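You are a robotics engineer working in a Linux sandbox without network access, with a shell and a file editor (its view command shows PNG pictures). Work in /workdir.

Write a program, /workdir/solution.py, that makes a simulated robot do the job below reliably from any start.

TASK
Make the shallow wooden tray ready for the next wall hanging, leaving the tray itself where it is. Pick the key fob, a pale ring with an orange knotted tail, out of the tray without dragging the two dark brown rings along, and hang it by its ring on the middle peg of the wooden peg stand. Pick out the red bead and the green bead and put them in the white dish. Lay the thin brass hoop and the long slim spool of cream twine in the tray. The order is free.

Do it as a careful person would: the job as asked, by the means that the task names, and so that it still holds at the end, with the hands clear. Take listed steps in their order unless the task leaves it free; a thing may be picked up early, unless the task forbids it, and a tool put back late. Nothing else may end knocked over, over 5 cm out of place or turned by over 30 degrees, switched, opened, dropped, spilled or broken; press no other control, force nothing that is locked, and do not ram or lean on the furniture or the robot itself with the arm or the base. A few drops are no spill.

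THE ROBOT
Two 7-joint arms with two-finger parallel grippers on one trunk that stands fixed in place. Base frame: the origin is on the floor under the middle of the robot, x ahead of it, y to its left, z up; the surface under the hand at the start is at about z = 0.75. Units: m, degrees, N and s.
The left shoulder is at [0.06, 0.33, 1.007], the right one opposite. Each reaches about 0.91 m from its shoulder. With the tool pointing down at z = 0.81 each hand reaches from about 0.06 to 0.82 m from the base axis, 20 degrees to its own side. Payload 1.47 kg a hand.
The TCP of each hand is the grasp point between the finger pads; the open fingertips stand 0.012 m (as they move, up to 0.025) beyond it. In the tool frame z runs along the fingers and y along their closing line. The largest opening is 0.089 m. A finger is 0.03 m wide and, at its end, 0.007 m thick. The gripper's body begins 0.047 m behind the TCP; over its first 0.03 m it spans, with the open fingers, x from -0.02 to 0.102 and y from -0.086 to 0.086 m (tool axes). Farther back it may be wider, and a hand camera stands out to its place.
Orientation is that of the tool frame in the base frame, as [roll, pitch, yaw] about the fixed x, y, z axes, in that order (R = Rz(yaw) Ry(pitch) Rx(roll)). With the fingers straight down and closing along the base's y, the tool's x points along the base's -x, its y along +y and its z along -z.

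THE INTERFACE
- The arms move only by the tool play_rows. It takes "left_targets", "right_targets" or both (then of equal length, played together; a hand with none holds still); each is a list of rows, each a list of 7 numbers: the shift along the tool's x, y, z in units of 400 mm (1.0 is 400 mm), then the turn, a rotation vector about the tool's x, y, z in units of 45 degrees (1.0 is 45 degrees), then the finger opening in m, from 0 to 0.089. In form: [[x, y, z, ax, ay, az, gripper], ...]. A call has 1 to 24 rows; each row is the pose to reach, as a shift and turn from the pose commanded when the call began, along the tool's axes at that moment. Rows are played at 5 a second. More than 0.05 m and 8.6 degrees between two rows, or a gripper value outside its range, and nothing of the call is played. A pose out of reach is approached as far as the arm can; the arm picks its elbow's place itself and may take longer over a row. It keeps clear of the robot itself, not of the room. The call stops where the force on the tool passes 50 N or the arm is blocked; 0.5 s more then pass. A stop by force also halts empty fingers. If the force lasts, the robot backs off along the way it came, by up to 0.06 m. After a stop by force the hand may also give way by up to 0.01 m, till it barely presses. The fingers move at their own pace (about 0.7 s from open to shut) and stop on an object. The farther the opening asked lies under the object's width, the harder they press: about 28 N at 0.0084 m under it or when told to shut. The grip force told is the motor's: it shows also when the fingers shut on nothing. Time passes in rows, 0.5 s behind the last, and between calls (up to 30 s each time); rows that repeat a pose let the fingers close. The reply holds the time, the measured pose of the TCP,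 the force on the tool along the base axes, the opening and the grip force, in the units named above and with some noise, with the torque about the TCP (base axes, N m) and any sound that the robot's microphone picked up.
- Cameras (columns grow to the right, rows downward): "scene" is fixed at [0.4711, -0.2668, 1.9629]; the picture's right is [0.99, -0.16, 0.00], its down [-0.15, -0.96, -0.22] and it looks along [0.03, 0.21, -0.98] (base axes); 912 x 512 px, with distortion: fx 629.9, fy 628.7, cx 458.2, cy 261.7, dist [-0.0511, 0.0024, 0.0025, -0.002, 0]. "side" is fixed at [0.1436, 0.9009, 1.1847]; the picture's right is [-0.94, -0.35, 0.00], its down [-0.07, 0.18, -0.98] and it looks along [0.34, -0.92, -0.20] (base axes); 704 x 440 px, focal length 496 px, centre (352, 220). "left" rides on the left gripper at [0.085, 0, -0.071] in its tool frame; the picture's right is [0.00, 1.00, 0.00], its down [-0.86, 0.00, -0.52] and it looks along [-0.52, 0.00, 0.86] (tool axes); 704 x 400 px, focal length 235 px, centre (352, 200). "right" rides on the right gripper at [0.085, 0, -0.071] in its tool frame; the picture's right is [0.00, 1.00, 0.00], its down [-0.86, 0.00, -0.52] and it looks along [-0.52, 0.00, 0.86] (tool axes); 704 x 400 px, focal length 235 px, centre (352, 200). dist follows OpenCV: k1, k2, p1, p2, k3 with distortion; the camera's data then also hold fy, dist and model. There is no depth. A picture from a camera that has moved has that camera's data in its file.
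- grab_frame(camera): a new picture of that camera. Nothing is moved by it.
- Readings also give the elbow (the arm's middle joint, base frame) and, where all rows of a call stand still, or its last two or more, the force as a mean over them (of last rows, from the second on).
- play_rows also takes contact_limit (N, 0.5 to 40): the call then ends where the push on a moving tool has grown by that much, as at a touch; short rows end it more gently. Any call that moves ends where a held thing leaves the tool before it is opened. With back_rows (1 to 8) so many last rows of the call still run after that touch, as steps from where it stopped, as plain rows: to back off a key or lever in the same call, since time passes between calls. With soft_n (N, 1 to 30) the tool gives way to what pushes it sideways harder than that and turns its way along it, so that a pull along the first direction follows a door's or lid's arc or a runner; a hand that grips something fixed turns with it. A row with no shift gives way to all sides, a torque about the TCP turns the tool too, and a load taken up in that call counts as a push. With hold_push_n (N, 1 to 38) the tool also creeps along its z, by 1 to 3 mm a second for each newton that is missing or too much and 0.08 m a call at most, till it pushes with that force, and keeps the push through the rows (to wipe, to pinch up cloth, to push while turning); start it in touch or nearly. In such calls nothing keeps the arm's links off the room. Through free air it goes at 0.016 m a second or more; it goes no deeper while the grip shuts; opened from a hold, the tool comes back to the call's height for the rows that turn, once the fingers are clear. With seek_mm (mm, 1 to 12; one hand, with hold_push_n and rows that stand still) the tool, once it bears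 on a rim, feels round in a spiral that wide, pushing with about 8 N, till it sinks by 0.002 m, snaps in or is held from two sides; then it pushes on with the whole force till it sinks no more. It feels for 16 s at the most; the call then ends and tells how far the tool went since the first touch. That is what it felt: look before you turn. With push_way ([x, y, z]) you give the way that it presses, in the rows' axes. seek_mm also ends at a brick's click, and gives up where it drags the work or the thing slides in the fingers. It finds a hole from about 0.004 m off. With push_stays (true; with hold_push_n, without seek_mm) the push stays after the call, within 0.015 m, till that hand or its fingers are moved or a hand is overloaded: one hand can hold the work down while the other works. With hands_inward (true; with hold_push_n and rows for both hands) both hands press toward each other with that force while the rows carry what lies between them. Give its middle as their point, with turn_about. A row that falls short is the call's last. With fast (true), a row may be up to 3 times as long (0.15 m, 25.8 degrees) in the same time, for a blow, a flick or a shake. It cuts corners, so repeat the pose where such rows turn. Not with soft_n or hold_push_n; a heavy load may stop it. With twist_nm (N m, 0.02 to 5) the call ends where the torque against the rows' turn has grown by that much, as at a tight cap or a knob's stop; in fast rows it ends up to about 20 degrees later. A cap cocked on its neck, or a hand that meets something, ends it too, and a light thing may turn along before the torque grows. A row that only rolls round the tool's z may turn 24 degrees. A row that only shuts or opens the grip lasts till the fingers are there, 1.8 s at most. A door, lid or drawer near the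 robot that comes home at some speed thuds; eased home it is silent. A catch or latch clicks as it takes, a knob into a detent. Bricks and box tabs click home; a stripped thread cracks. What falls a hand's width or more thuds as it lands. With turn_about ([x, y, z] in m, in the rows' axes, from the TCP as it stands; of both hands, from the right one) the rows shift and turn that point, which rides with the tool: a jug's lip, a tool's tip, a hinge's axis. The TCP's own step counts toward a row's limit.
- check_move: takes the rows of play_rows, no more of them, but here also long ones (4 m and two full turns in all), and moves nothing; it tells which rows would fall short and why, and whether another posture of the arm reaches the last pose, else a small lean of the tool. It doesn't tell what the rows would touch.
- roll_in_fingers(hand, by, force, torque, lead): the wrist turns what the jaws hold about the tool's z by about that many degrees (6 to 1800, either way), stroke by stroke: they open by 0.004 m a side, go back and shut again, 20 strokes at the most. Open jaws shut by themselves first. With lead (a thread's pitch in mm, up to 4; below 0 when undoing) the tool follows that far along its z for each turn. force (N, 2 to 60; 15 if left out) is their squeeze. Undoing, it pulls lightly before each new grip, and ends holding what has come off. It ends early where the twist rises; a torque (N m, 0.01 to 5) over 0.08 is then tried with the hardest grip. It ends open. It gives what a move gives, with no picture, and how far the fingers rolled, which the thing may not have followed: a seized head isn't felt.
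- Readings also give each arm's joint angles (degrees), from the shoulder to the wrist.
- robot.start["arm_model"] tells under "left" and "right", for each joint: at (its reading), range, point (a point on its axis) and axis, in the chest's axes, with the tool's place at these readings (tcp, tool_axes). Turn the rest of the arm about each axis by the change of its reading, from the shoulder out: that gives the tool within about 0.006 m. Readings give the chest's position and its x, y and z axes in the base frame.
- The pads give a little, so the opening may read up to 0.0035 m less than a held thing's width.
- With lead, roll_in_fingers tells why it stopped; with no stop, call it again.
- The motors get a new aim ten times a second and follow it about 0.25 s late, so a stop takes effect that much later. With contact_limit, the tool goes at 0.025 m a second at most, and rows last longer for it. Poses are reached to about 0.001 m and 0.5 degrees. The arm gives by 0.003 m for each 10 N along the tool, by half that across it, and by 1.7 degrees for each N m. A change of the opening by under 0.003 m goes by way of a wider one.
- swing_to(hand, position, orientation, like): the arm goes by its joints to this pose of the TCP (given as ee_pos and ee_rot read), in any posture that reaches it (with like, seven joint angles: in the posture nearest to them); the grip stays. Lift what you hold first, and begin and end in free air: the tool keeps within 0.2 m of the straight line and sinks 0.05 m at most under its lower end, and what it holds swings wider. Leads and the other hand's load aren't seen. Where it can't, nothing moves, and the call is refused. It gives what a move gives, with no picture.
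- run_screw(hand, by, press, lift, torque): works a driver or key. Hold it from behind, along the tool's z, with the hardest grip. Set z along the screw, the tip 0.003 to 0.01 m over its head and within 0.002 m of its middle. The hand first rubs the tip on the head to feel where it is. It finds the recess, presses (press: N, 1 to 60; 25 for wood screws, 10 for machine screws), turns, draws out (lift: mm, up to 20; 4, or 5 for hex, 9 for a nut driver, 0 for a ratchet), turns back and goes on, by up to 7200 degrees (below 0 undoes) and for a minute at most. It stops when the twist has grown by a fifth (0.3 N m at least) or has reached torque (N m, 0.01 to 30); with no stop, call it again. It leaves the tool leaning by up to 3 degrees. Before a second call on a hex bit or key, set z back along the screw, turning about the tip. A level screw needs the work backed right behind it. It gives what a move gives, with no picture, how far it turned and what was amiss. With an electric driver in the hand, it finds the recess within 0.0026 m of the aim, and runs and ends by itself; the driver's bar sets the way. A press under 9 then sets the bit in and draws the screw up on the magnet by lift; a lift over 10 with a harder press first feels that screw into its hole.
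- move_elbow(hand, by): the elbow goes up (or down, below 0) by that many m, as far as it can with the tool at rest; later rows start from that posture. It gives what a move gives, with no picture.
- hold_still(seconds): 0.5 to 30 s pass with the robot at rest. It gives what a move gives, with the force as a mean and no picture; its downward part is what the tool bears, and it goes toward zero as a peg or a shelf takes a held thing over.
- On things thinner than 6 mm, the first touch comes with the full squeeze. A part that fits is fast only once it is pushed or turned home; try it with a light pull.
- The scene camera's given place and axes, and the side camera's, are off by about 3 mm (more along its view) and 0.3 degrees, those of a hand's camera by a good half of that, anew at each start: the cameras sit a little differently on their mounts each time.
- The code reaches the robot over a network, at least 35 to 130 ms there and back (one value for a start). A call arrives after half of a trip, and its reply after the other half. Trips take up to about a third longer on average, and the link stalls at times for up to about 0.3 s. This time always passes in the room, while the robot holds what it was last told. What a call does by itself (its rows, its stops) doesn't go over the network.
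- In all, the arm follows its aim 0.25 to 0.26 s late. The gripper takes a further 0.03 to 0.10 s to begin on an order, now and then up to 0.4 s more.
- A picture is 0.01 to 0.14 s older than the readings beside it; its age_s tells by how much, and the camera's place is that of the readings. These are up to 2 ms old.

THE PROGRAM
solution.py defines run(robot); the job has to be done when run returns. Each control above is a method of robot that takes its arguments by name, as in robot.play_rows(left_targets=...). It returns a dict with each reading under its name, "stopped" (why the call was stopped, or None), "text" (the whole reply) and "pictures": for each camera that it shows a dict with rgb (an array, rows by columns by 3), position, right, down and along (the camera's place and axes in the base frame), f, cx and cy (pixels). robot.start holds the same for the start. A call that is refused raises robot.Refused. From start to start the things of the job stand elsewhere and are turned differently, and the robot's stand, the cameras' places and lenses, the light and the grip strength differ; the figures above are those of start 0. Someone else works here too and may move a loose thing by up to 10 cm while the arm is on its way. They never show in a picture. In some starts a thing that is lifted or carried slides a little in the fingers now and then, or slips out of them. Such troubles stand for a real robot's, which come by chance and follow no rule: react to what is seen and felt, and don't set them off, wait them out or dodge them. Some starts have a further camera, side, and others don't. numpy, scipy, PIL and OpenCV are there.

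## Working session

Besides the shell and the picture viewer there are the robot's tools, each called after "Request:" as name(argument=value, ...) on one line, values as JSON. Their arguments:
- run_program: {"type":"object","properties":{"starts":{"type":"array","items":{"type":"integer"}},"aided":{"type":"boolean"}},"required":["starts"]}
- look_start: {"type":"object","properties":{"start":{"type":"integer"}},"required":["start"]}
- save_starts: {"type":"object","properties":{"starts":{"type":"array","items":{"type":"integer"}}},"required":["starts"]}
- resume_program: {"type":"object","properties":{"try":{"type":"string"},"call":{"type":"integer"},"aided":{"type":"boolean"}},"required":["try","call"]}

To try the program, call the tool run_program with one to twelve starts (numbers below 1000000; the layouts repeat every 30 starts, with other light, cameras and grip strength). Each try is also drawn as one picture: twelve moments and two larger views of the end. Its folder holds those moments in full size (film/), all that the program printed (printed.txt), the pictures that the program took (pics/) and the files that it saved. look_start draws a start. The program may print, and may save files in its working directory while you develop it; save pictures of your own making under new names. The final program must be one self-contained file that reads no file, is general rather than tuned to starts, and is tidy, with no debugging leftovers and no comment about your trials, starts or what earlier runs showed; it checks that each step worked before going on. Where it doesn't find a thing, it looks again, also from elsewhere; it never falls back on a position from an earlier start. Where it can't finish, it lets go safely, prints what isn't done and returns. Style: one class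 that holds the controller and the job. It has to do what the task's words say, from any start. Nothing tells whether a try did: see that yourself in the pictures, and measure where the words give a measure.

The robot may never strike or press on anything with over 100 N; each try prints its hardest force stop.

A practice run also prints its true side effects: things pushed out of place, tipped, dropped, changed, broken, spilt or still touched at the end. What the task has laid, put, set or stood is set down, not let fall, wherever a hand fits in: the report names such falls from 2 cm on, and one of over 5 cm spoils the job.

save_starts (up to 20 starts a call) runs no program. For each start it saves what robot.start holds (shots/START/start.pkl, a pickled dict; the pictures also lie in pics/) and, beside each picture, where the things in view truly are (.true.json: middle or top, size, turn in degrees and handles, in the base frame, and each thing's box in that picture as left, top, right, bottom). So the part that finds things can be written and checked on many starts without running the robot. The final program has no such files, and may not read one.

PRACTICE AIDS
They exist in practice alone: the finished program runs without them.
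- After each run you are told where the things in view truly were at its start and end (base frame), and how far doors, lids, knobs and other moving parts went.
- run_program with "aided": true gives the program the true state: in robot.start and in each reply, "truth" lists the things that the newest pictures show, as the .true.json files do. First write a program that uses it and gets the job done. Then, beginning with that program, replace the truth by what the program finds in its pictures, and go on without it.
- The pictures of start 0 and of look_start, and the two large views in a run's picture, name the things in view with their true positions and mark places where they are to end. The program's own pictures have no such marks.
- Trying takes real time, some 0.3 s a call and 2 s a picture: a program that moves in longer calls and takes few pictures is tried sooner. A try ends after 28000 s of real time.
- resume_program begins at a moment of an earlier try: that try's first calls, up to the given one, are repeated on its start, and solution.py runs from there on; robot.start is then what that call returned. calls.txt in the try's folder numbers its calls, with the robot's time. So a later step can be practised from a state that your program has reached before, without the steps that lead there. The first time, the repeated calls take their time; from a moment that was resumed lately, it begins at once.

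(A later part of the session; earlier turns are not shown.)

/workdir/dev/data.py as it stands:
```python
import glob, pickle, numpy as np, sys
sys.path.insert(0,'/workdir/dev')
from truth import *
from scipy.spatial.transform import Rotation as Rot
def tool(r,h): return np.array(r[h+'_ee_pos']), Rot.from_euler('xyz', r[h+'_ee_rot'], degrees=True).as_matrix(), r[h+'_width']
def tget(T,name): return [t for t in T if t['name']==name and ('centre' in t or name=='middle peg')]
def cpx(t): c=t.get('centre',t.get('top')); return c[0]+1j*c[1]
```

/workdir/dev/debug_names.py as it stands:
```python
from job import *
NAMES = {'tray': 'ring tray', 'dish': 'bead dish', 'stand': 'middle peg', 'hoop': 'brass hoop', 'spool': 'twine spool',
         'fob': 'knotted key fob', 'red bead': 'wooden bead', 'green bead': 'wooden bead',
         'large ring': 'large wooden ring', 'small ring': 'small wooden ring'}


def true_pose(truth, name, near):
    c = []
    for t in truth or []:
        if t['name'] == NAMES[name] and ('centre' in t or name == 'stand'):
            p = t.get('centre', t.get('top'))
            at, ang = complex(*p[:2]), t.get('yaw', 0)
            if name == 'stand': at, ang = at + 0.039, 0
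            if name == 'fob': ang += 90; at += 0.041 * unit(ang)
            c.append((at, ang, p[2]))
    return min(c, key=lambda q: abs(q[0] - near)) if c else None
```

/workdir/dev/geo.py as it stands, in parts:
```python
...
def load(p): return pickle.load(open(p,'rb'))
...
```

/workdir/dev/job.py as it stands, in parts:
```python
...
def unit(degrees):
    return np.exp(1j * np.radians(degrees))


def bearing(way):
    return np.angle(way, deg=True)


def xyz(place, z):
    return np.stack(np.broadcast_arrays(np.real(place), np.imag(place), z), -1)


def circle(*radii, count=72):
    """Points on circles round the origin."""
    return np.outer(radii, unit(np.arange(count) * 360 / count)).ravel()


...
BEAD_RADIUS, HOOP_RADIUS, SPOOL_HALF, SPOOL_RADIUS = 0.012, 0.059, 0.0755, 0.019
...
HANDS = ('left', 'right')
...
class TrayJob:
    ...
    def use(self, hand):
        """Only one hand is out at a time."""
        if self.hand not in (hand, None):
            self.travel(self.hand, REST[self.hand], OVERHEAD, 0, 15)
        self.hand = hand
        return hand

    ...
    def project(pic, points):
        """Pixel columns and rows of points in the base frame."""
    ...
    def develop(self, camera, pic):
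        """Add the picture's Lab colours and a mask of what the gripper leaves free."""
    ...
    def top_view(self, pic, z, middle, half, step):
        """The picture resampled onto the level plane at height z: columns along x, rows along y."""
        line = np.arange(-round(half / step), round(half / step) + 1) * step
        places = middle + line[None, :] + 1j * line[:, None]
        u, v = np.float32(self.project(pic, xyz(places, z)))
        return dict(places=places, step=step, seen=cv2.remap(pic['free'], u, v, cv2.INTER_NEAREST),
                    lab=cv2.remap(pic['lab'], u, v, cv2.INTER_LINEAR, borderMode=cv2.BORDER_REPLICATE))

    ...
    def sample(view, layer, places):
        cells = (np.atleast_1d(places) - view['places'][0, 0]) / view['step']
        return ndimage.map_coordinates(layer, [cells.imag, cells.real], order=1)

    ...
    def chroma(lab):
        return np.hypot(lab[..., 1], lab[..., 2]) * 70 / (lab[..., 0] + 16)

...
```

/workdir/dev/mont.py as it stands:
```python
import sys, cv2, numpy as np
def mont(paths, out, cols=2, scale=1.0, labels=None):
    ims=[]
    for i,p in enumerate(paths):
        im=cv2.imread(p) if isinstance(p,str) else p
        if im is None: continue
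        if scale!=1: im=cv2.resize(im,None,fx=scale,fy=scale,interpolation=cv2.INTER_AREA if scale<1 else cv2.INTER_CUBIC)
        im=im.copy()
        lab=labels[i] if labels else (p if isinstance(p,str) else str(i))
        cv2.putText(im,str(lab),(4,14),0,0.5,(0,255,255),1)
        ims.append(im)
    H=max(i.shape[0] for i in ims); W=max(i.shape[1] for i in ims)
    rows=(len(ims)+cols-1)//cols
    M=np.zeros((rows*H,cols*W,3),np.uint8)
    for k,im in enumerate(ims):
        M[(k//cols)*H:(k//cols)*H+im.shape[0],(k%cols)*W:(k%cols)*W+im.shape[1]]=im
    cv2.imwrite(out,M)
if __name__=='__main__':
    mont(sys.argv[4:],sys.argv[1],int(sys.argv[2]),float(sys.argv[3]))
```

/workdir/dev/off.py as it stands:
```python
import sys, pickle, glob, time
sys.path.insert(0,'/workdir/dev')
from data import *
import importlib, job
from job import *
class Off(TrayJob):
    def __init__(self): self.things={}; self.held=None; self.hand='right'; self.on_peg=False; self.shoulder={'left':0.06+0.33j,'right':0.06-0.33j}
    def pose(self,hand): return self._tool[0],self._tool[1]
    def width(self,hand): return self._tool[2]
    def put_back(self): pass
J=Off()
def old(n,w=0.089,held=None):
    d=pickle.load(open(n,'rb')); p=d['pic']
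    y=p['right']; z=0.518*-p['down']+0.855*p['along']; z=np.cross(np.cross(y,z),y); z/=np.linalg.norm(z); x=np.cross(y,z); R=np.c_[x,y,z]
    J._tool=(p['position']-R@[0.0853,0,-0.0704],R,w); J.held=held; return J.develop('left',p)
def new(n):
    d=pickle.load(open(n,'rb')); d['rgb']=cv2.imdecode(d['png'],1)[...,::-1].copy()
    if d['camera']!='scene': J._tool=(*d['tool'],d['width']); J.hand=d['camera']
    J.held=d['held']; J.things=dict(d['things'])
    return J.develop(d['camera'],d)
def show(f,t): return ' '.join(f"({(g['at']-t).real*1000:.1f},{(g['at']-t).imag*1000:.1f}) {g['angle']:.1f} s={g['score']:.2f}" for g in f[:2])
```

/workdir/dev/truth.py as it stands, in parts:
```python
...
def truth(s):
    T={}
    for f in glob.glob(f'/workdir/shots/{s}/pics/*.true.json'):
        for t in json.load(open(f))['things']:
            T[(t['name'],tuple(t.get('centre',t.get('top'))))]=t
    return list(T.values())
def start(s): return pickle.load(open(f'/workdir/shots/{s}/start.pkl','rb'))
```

```bash
cd /workdir/dev; cat > t16.py <<'EOF'
from off import *
from debug_names import true_pose
def held_spool(self,pic,x,y,z,heading):
    ahead = np.arange(0.02, 0.135, 0.0005)
    places = complex(x, y) + (ahead[:, None] + 1j * np.linspace(-0.01, 0.01, 11)) * unit(heading)
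    lab = cv2.remap(pic['lab'], *np.float32(self.project(pic, xyz(places, z))), cv2.INTER_LINEAR)
    light = np.log(lab[..., 0] + 8)
    ribs = np.median(ndimage.uniform_filter1d(abs(np.gradient(light, axis=0)), 5, 0) * (self.chroma(lab) < 18), 1)
    wound = np.minimum(ribs / 0.03, 1) 
    gain=np.cumsum(wound-0.5)
    return ahead[gain.argmax()]-SPOOL_HALF, wound[:gain.argmax()].mean(), wound[gain.argmax():].mean(), ribs
import matplotlib; matplotlib.use('Agg'); import matplotlib.pyplot as plt
for r in ('017_start1','017_start2'):
    for f in sorted(glob.glob(f'../runs/{r}/v*.pkl')):
        d=pickle.load(open(f,'rb'))
        if not d['held'] or d['held']['name']!='spool': continue
        pic=new(f); p,R=pic['tool']; heading=bearing(1j*complex(*R[:2,1]))
        t=[t for t in pic['truth'] if t['name']=='twine spool'][0]
        loc=(complex(*t['centre'][:2])-complex(*p[:2]))/unit(heading)
        o,a,b,ribs=held_spool(J,pic,*p,heading); plt.plot(np.arange(0.02,0.135,0.0005)-loc.real,ribs,lw=0.5)
        print(r,f[-7:-4],f'true {loc*1000:.1f} dz {(t["centre"][2]-p[2])*1000:.0f} tilt {t["tilt"]} est {o*1000:.1f} err {(o-loc.real)*1000:.1f} {a:.2f} {b:.2f}')
plt.savefig('m1.png')
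EOF
python3 t16.py
```

```text
Traceback (most recent call last):
  File "/workdir/dev/t16.py", line 12, in <module>
    import matplotlib; matplotlib.use('Agg'); import matplotlib.pyplot as plt
    ^^^^^^^^^^^^^^^^^
ModuleNotFoundError: No module named 'matplotlib'
```

```bash
cd /workdir/dev; sed -i '/^import matplotlib/d; s/; plt.plot.*$/; prof.append(np.interp(np.arange(0.04,0.11,0.003),np.arange(0.02,0.135,0.0005)-loc.real,ribs))/; s/^plt.savefig.*/np.set_printoptions(linewidth=200); print(np.int32(np.array(prof)*1000))/; s/^for r in/prof=[]\nfor r in/' t16.py; python3 t16.py
```

```text
017_start1 027 true 4.9-0.1j dz -14 tilt 90 est 4.0 err -0.9 1.00 0.04
017_start1 028 true 5.3+0.0j dz -14 tilt 90 est 4.0 err -1.3 1.00 0.05
017_start1 029 true 5.3-0.1j dz -14 tilt 90 est 4.0 err -1.3 1.00 0.04
017_start1 037 true 8.0-0.5j dz -14 tilt 91 est 7.0 err -1.0 1.00 0.04
017_start1 038 true 7.1-0.7j dz -15 tilt 91 est 6.5 err -0.6 1.00 0.09
017_start1 043 true 0.1-0.1j dz -11 tilt 93 est 0.0 err -0.1 1.00 0.03
017_start1 044 true 0.6-0.1j dz -12 tilt 93 est -0.5 err -1.1 1.00 0.08
017_start1 047 true 0.3-0.3j dz -13 tilt 92 est 0.0 err -0.3 1.00 0.03
017_start1 048 true 0.6+0.2j dz -14 tilt 92 est -0.5 err -1.1 1.00 0.08
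017_start1 051 true 2.8-0.4j dz -12 tilt 92 est 2.5 err -0.3 1.00 0.04
017_start1 052 true 3.1+0.0j dz -13 tilt 92 est 3.0 err -0.1 1.00 0.08
017_start2 025 true -24.7-1.8j dz -20 tilt 90 est -25.0 err -0.3 1.00 0.02
017_start2 028 true 4.3-0.3j dz -15 tilt 92 est 2.0 err -2.3 1.00 0.03
017_start2 033 true 4.2+0.0j dz -13 tilt 92 est 2.0 err -2.2 1.00 0.04
017_start2 034 true 3.8+0.2j dz -12 tilt 92 est 2.0 err -1.8 1.00 0.03
017_start2 035 true 3.4+0.2j dz -12 tilt 92 est 2.0 err -1.4 1.00 0.03
017_start2 039 true -2.2-0.2j dz -13 tilt 91 est -4.0 err -1.8 1.00 0.03
017_start2 040 true -2.7-0.2j dz -13 tilt 91 est -4.0 err -1.3 1.00 0.03
017_start2 041 true -1.9-0.7j dz -13 tilt 91 est -4.5 err -2.6 1.00 0.03
017_start2 045 true 1.5-0.5j dz -14 tilt 92 est -0.5 err -2.0 1.00 0.03
017_start2 046 true 1.2+0.2j dz -15 tilt 92 est -1.0 err -2.2 1.00 0.03
017_start2 047 true 1.4-0.4j dz -14 tilt 92 est -0.5 err -1.9 1.00 0.03
017_start2 051 true 3.3-0.1j dz -12 tilt 92 est 1.0 err -2.3 1.00 0.03
017_start2 054 true 4.2+0.4j dz -12 tilt 93 est 2.5 err -1.7 1.00 0.04
017_start2 055 true 4.3-0.3j dz -12 tilt 93 est 2.5 err -1.8 1.00 0.04
017_start2 056 true 4.0-0.4j dz -12 tilt 93 est 2.5 err -1.5 1.00 0.04
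[[134 109 195 161 177 131 126 105 171 221  95 120   0   0   0   0   0   0   0   0 302   0   0   0]
 [102 105 202 171 167 161 109  96 215 187  95  77   0   0   0   0   0   0   0   0 304   0   0   0]
 [ 86 101 217 175 181 150 123  88 219 199  87 105   0   0   0   0   0   0   0   0 265   0   0   0]
 [100  92 165 110 102 129  72 204 291 113 117 294   0   0   0   0   0   0   0 302   0   0   0   0]
 [111  84 123 138 111 115  68 162 308 175 124 290   0   0   0   0   0   0   6 453   0   0   0   0]
 [ 81  46  96 107 103 128 160 102  89 151 142 156   0   0   0   0   0   0   0   0   0   0   0   0]
 [ 88  56 123 100 118 136 149  98 118 149 187 137   0   0   0   0   0   0   0   0  11 471   0   0]
 [ 68  69  56 110  99 132 165 102  91 143 123 141   0   0   0   0   0   0   0   0   0   0   0   0]
 [ 67  43  81  98  96 134 161  79  75 141 139 116   0   0   0   0   0   0   0   0  13 496   0   0]
 [ 78  87  82 121 126 127 153 106  96 143 107 176   0   0   0   0   0   0   0   0   0  54   0   0]
 [ 65  78  80 115 126 119 150  99  92 147  94 158   0   0   0   0   0   0   0   0 304   0   0   0]
 [140 140 131 114 113  86  84  66 161  94  47  88   0   0   0   0   0   0   0   0   0   0   0   0]
 [124 139 147 191 131 138 112 139 227 116  75  38   0   0   0   0   0   0   0   0 204   0   0   0]
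 [108 162 153 154 122  96 119 127 220 103  58  84   0   0   0   0   0   0   0   0 127   0   0   0]
 [123 164 150 165 127  94 119 123 215 114  47  99   0   0   0   0   0   0   0   0   0   0   0   0]
 [119 127 157 193 153 111 121 104 213 133  45 122   0   0   0   0   0   0   0   0   0   0   0   0]
 [102 127 148 170 109  81 121 123 198 121  64 117   0   0   0   0   0   0   0   0   0   0   0   0]
 [ 89 114 162 155 111  72 114  86 220 128  49 113   0   0   0   0   0   0   0   0   0   0   0   0]
 [ 96 146 146 148 107  85 120 140 210 103 105 120   0   0   0   0   0   0   0   0   0   0  43   0]
 [115 148 155 189 140 111 121 135 229 100  51  82   0   0   0   0   0   0   0   0   0   0   0   0]
 [108 128 157 201 140 101 120 118 228 114  51 101   0   0   0   0   0   0   0   0   0 129   0   0]
 [103 148 142 160 126 102 128 138 212  98  89 129   0   0   0   0   0   0   0   0   0 335   0   0]
 [124 184 195 156 138 102 129 146 199  90  76 104   0   0   0   0   0   0   0   0   0   0   0   0]
 [115 172 170 161 143 133 123 154 211  99  53  95   0   0   0   0   0   0   0   0   0   0   0   0]
 [114 169 171 158 140 127 119 143 213  98  49  76   0   0   0   0   0   0   0   0   0   0   0   0]
 [117 168 144 154 134 148 123 122 189  92  94  61   0   0   0   0   0   0   0   0   0   0   0   0]]
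```

```bash
cd /workdir/dev; cat > t17.py <<'EOF'
from off import *
for s in range(0,40):
    st=start(s); T=truth(s); out=f'{s:2d}'
    sp=cpx(tget(T,'twine spool')[0]); di=cpx(tget(T,'bead dish')[0]); tr=tget(T,'ring tray')[0]
    for h in HANDS:
        J._tool=tool(st,h); J.held=None; pic=J.develop(h,st['pictures'][h])
        def at(pl,z):
            u,v=J.project(pic,xyz(pl,z)); return np.median(pic['lab'][np.clip(np.int32(v),0,399),np.clip(np.int32(u),0,703)],0)
        a=at(sp+np.linspace(-.06,.06,30)*unit(-34),0.78); b=at(di+circle(0.06),0.765); c=np.median(pic['lab'][385:,300:400].reshape(-1,3),0)
        out+=f' | spool {np.int32(a)} c={J.chroma(a):4.1f} dish {np.int32(b)} c={J.chroma(b):4.1f} body {np.int32(c)}'
    print(out)
EOF
python3 t17.py
```

```text
 0 | spool [73 -1 10] c= 8.0 dish [86  0  4] c= 3.3 body [47  0  3] | spool [61  0 11] c=10.3 dish [53  0  8] c= 8.2 body [45  8 25]
 1 | spool [67 -2 11] c=10.0 dish [93 -1  3] c= 2.5 body [47  0  5] | spool [61  1 14] c=13.0 dish [54  1  9] c= 9.9 body [49  0  2]
 2 | spool [61 -2  9] c= 8.9 dish [79 -1  5] c= 4.3 body [58 -1  3] | spool [59  0 10] c= 9.6 dish [44  0  7] c= 8.5 body [30  1  3]
 3 | spool [58  2 12] c=11.8 dish [52  1  9] c= 9.5 body [33  2  5] | spool [57  0 11] c=11.1 dish [52  1  8] c= 8.7 body [45  2  8]
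 4 | spool [81  0 16] c=11.5 dish [94  0  9] c= 6.3 body [50  3 11] | spool [75  1 19] c=15.0 dish [74  1 15] c=11.9 body [38  1  8]
 5 | spool [59  1 14] c=13.1 dish [77  1  9] c= 7.1 body [30  2  7] | spool [56  2 13] c=12.9 dish [55  2 10] c=10.1 body [39  4 11]
 6 | spool [69  0 11] c= 9.1 dish [64  0  5] c= 5.0 body [39  0  1] | spool [13  0  1] c= 4.0 dish [53  0  5] c= 5.9 body [44  1  2]
 7 | spool [71  0 12] c= 9.8 dish [60  0  8] c= 8.1 body [42  0  3] | spool [14  0  2] c= 5.7 dish [57  0  7] c= 7.6 body [55  0  0]
 8 | spool [62  0 12] c=10.9 dish [56  0  8] c= 7.9 body [32  0  3] | spool [52  0 14] c=15.0 dish [52  0  9] c=10.0 body [39  0  4]
 9 | spool [64 -2 11] c=10.2 dish [59 -1  6] c= 6.1 body [46  0  3] | spool [43 -1 10] c=11.9 dish [45 -2  6] c= 7.3 body [38  0  5]
10 | spool [97  0 12] c= 7.6 dish [89  1  9] c= 6.4 body [69  3  6] | spool [15  0  6] c=13.6 dish [56  0  8] c= 8.3 body [46  0  2]
11 | spool [64 -1 10] c= 9.2 dish [58  0  6] c= 6.5 body [51  0  7] | spool [59 -2 12] c=11.9 dish [59 -2  7] c= 7.5 body [50  0  7]
12 | spool [62 -4  6] c= 7.0 dish [79 -3 -1] c= 2.9 body [61 -2 -1] | spool [69  0 12] c=10.4 dish [61  1  8] c= 8.0 body [51  0  2]
13 | spool [67  0 14] c=12.1 dish [87  0  7] c= 4.8 body [47  0  3] | spool [57  0 13] c=12.4 dish [52  0  8] c= 8.9 body [43  0  2]
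14 | spool [59  0 16] c=15.7 dish [64  1 13] c=11.9 body [52  3 13] | spool [60  0 15] c=14.2 dish [51  1 12] c=13.0 body [40  0  6]
15 | spool [67  1 12] c=10.6 dish [70  1  8] c= 7.0 body [46  2  5] | spool [83  1 12] c= 9.2 dish [72  1  9] c= 8.0 body [68  1  4]
16 | spool [66 -3  8] c= 7.7 dish [80 -3  1] c= 2.7 body [41  0  1] | spool [68  0 13] c=11.1 dish [53  0  8] c= 8.3 body [49  0  1]
17 | spool [78  0 16] c=12.1 dish [78  1 12] c= 9.6 body [44  3 11] | spool [61 -2  9] c= 8.4 dish [67 -2  5] c= 5.2 body [37  3 10]
18 | spool [59 -2  7] c= 7.3 dish [67 -2  1] c= 2.6 body [33  0 -1] | spool [57 -3  6] c= 7.0 dish [44 -2  1] c= 3.7 body [38 -1 -3]
19 | spool [55  0  7] c= 7.6 dish [66  0  2] c= 2.4 body [43  2  1] | spool [53  0  6] c= 6.9 dish [45  0  2] c= 2.4 body [50  0 -3]
20 | spool [74  1 14] c=11.5 dish [76  1  8] c= 7.0 body [48  3  9] | spool [79 -1  9] c= 7.0 dish [61  0  4] c= 4.0 body [41  0  2]
21 | spool [70  0 15] c=12.4 dish [70  0 11] c= 9.0 body [43  2  9] | spool [72 -3 10] c= 8.6 dish [68 -2  6] c= 6.2 body [43  0  2]
22 | spool [73 -2  8] c= 7.1 dish [68  0  3] c= 3.4 body [42  0  1] | spool [60 -3 10] c=10.1 dish [46 -2  5] c= 7.2 body [41  0  5]
23 | spool [74 -2 13] c=10.5 dish [76  0 10] c= 7.6 body [39  0  5] | spool [48  1 12] c=14.1 dish [45  1 11] c=12.8 body [33  2  7]
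24 | spool [57  1 11] c=11.0 dish [54  1  6] c= 6.9 body [34  1  3] | spool [11  0  1] c= 5.0 dish [43  0  5] c= 7.2 body [32  1  4]
25 | spool [62 -1  9] c= 8.9 dish [76  0  2] c= 1.9 body [45  0  0] | spool [51  0 11] c=11.5 dish [49  0  5] c= 5.4 body [44  0  4]
26 | spool [66 -1  7] c= 6.6 dish [70  0  2] c= 2.3 body [58  0  4] | spool [67  0 10] c= 8.8 dish [55  0  7] c= 7.5 body [55  0  2]
27 | spool [56  0  9] c= 9.6 dish [75  0  3] c= 2.8 body [41  0  1] | spool [56  0 10] c=10.1 dish [59  0  6] c= 5.6 body [49  0  0]
28 | spool [64  0 15] c=13.4 dish [69  1 11] c= 9.6 body [39  1  7] | spool [66  0 12] c=10.9 dish [56  0  9] c= 9.4 body [53  0  5]
29 | spool [61  0 11] c=10.7 dish [71  0  6] c= 5.2 body [35  0  2] | spool [58 -4  9] c= 9.7 dish [56 -3  5] c= 5.9 body [40 -1  0]
30 | spool [70  0 11] c= 9.0 dish [75  1  8] c= 6.6 body [48  1  2] | spool [65  0 12] c=11.0 dish [53  0  6] c= 6.9 body [53  0  0]
31 | spool [60  0  8] c= 8.0 dish [76  0  3] c= 2.7 body [34  1  3] | spool [54  1 11] c=11.3 dish [49  1  6] c= 7.0 body [23  1  2]
32 | spool [56  0 12] c=12.0 dish [59  0  9] c= 8.6 body [25  0  4] | spool [52  0 13] c=14.2 dish [50  0  9] c=10.1 body [37  7 21]
33 | spool [73  0 12] c= 9.8 dish [69  1 10] c= 8.3 body [32  1  4] | spool [60  0 13] c=12.0 dish [55  0  7] c= 7.2 body [44  0  1]
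34 | spool [56  0 15] c=15.4 dish [76  0  9] c= 7.1 body [30  0  4] | spool [54  0 14] c=14.4 dish [47  0  9] c=10.4 body [35  0  3]
35 | spool [71 -1  7] c= 6.3 dish [85  0  1] c= 1.3 body [38  0 -1] | spool [51  0  9] c=10.0 dish [42  0  2] c= 3.1 body [37  6 18]
36 | spool [66  0 11] c= 9.8 dish [66  0  6] c= 5.5 body [32  1  5] | spool [65 -1 10] c= 8.7 dish [62  0  5] c= 5.1 body [48  1  6]
37 | spool [76  0 12] c= 9.2 dish [71  0  7] c= 6.1 body [46  0  2] | spool [46  1 11] c=13.0 dish [55  1  7] c= 7.7 body [50  0  1]
38 | spool [61  0 11] c=10.0 dish [66  0  6] c= 5.4 body [37  0  2] | spool [52  0 13] c=13.4 dish [61  1  8] c= 8.0 body [46  3  6]
39 | spool [56  1 12] c=12.5 dish [53  1  8] c= 9.0 body [39  2  7] | spool [17  0  3] c= 6.5 dish [63 -1  7] c= 6.3 body [54  0  3]
```

```bash
cd /workdir/dev; cat > t18.py <<'EOF'
from off import *
from debug_names import true_pose
from mont import mont
ims=[]
for r,n in (('017_start1',20),('017_start1',23),('017_start1',30),('017_start2',36)):
    pic=new(f'../runs/{r}/v{n:03d}.pkl'); t=true_pose(pic['truth'],'hoop',0.4)
    view=J.top_view(pic,t[2]-0.001,t[0],0.15,0.001)
    lab=view['lab']
    yellow = cv2.GaussianBlur(lab[..., 2] - 2 * lab[..., 1], (0, 0), 1)
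    k=np.ones((13,13),np.uint8)
    th=cv2.morphologyEx(yellow, cv2.MORPH_TOPHAT, k)
    y2=cv2.GaussianBlur((lab[..., 2] - 2 * lab[..., 1])*70/(lab[...,0]+16), (0, 0), 1)
    th2=cv2.morphologyEx(y2, cv2.MORPH_TOPHAT, k)
    rgb=np.uint8(np.clip(cv2.cvtColor(lab,cv2.COLOR_Lab2BGR),0,1)*255)
    g=lambda a: cv2.cvtColor(np.uint8(np.clip(a,0,1)*255),cv2.COLOR_GRAY2BGR)
    ims+=[rgb,g(th/20),g(th2/20)]
    for a in (th,th2): print(r,n,np.int32(np.percentile(J.sample(view,a,t[0]+circle(HOOP_RADIUS)),(10,30,50,70,90))),np.round(np.percentile(a,(50,90,97)),1))
mont(ims,'m1.png',3,1.3,list(range(len(ims))))
EOF
python3 t18.py
```

```text
017_start1 20 [ 8 12 15 21 28] [0.7 2.1 3.5]
017_start1 20 [ 7 13 15 22 26] [0.8 2.5 4.2]
017_start1 23 [ 0  4  6 10 15] [0.7 2.2 7.2]
017_start1 23 [ 3  5  9 10 15] [0.9 3.4 5.6]
017_start1 30 [ 0  4  8 10 15] [0.6 2.1 6.4]
017_start1 30 [ 2  6  9 12 15] [1.  3.3 5.5]
017_start2 36 [ 3  5  8 12 16] [0.7 2.4 7.8]
017_start2 36 [ 5  8 10 13 16] [0.9 3.4 5.8]
```

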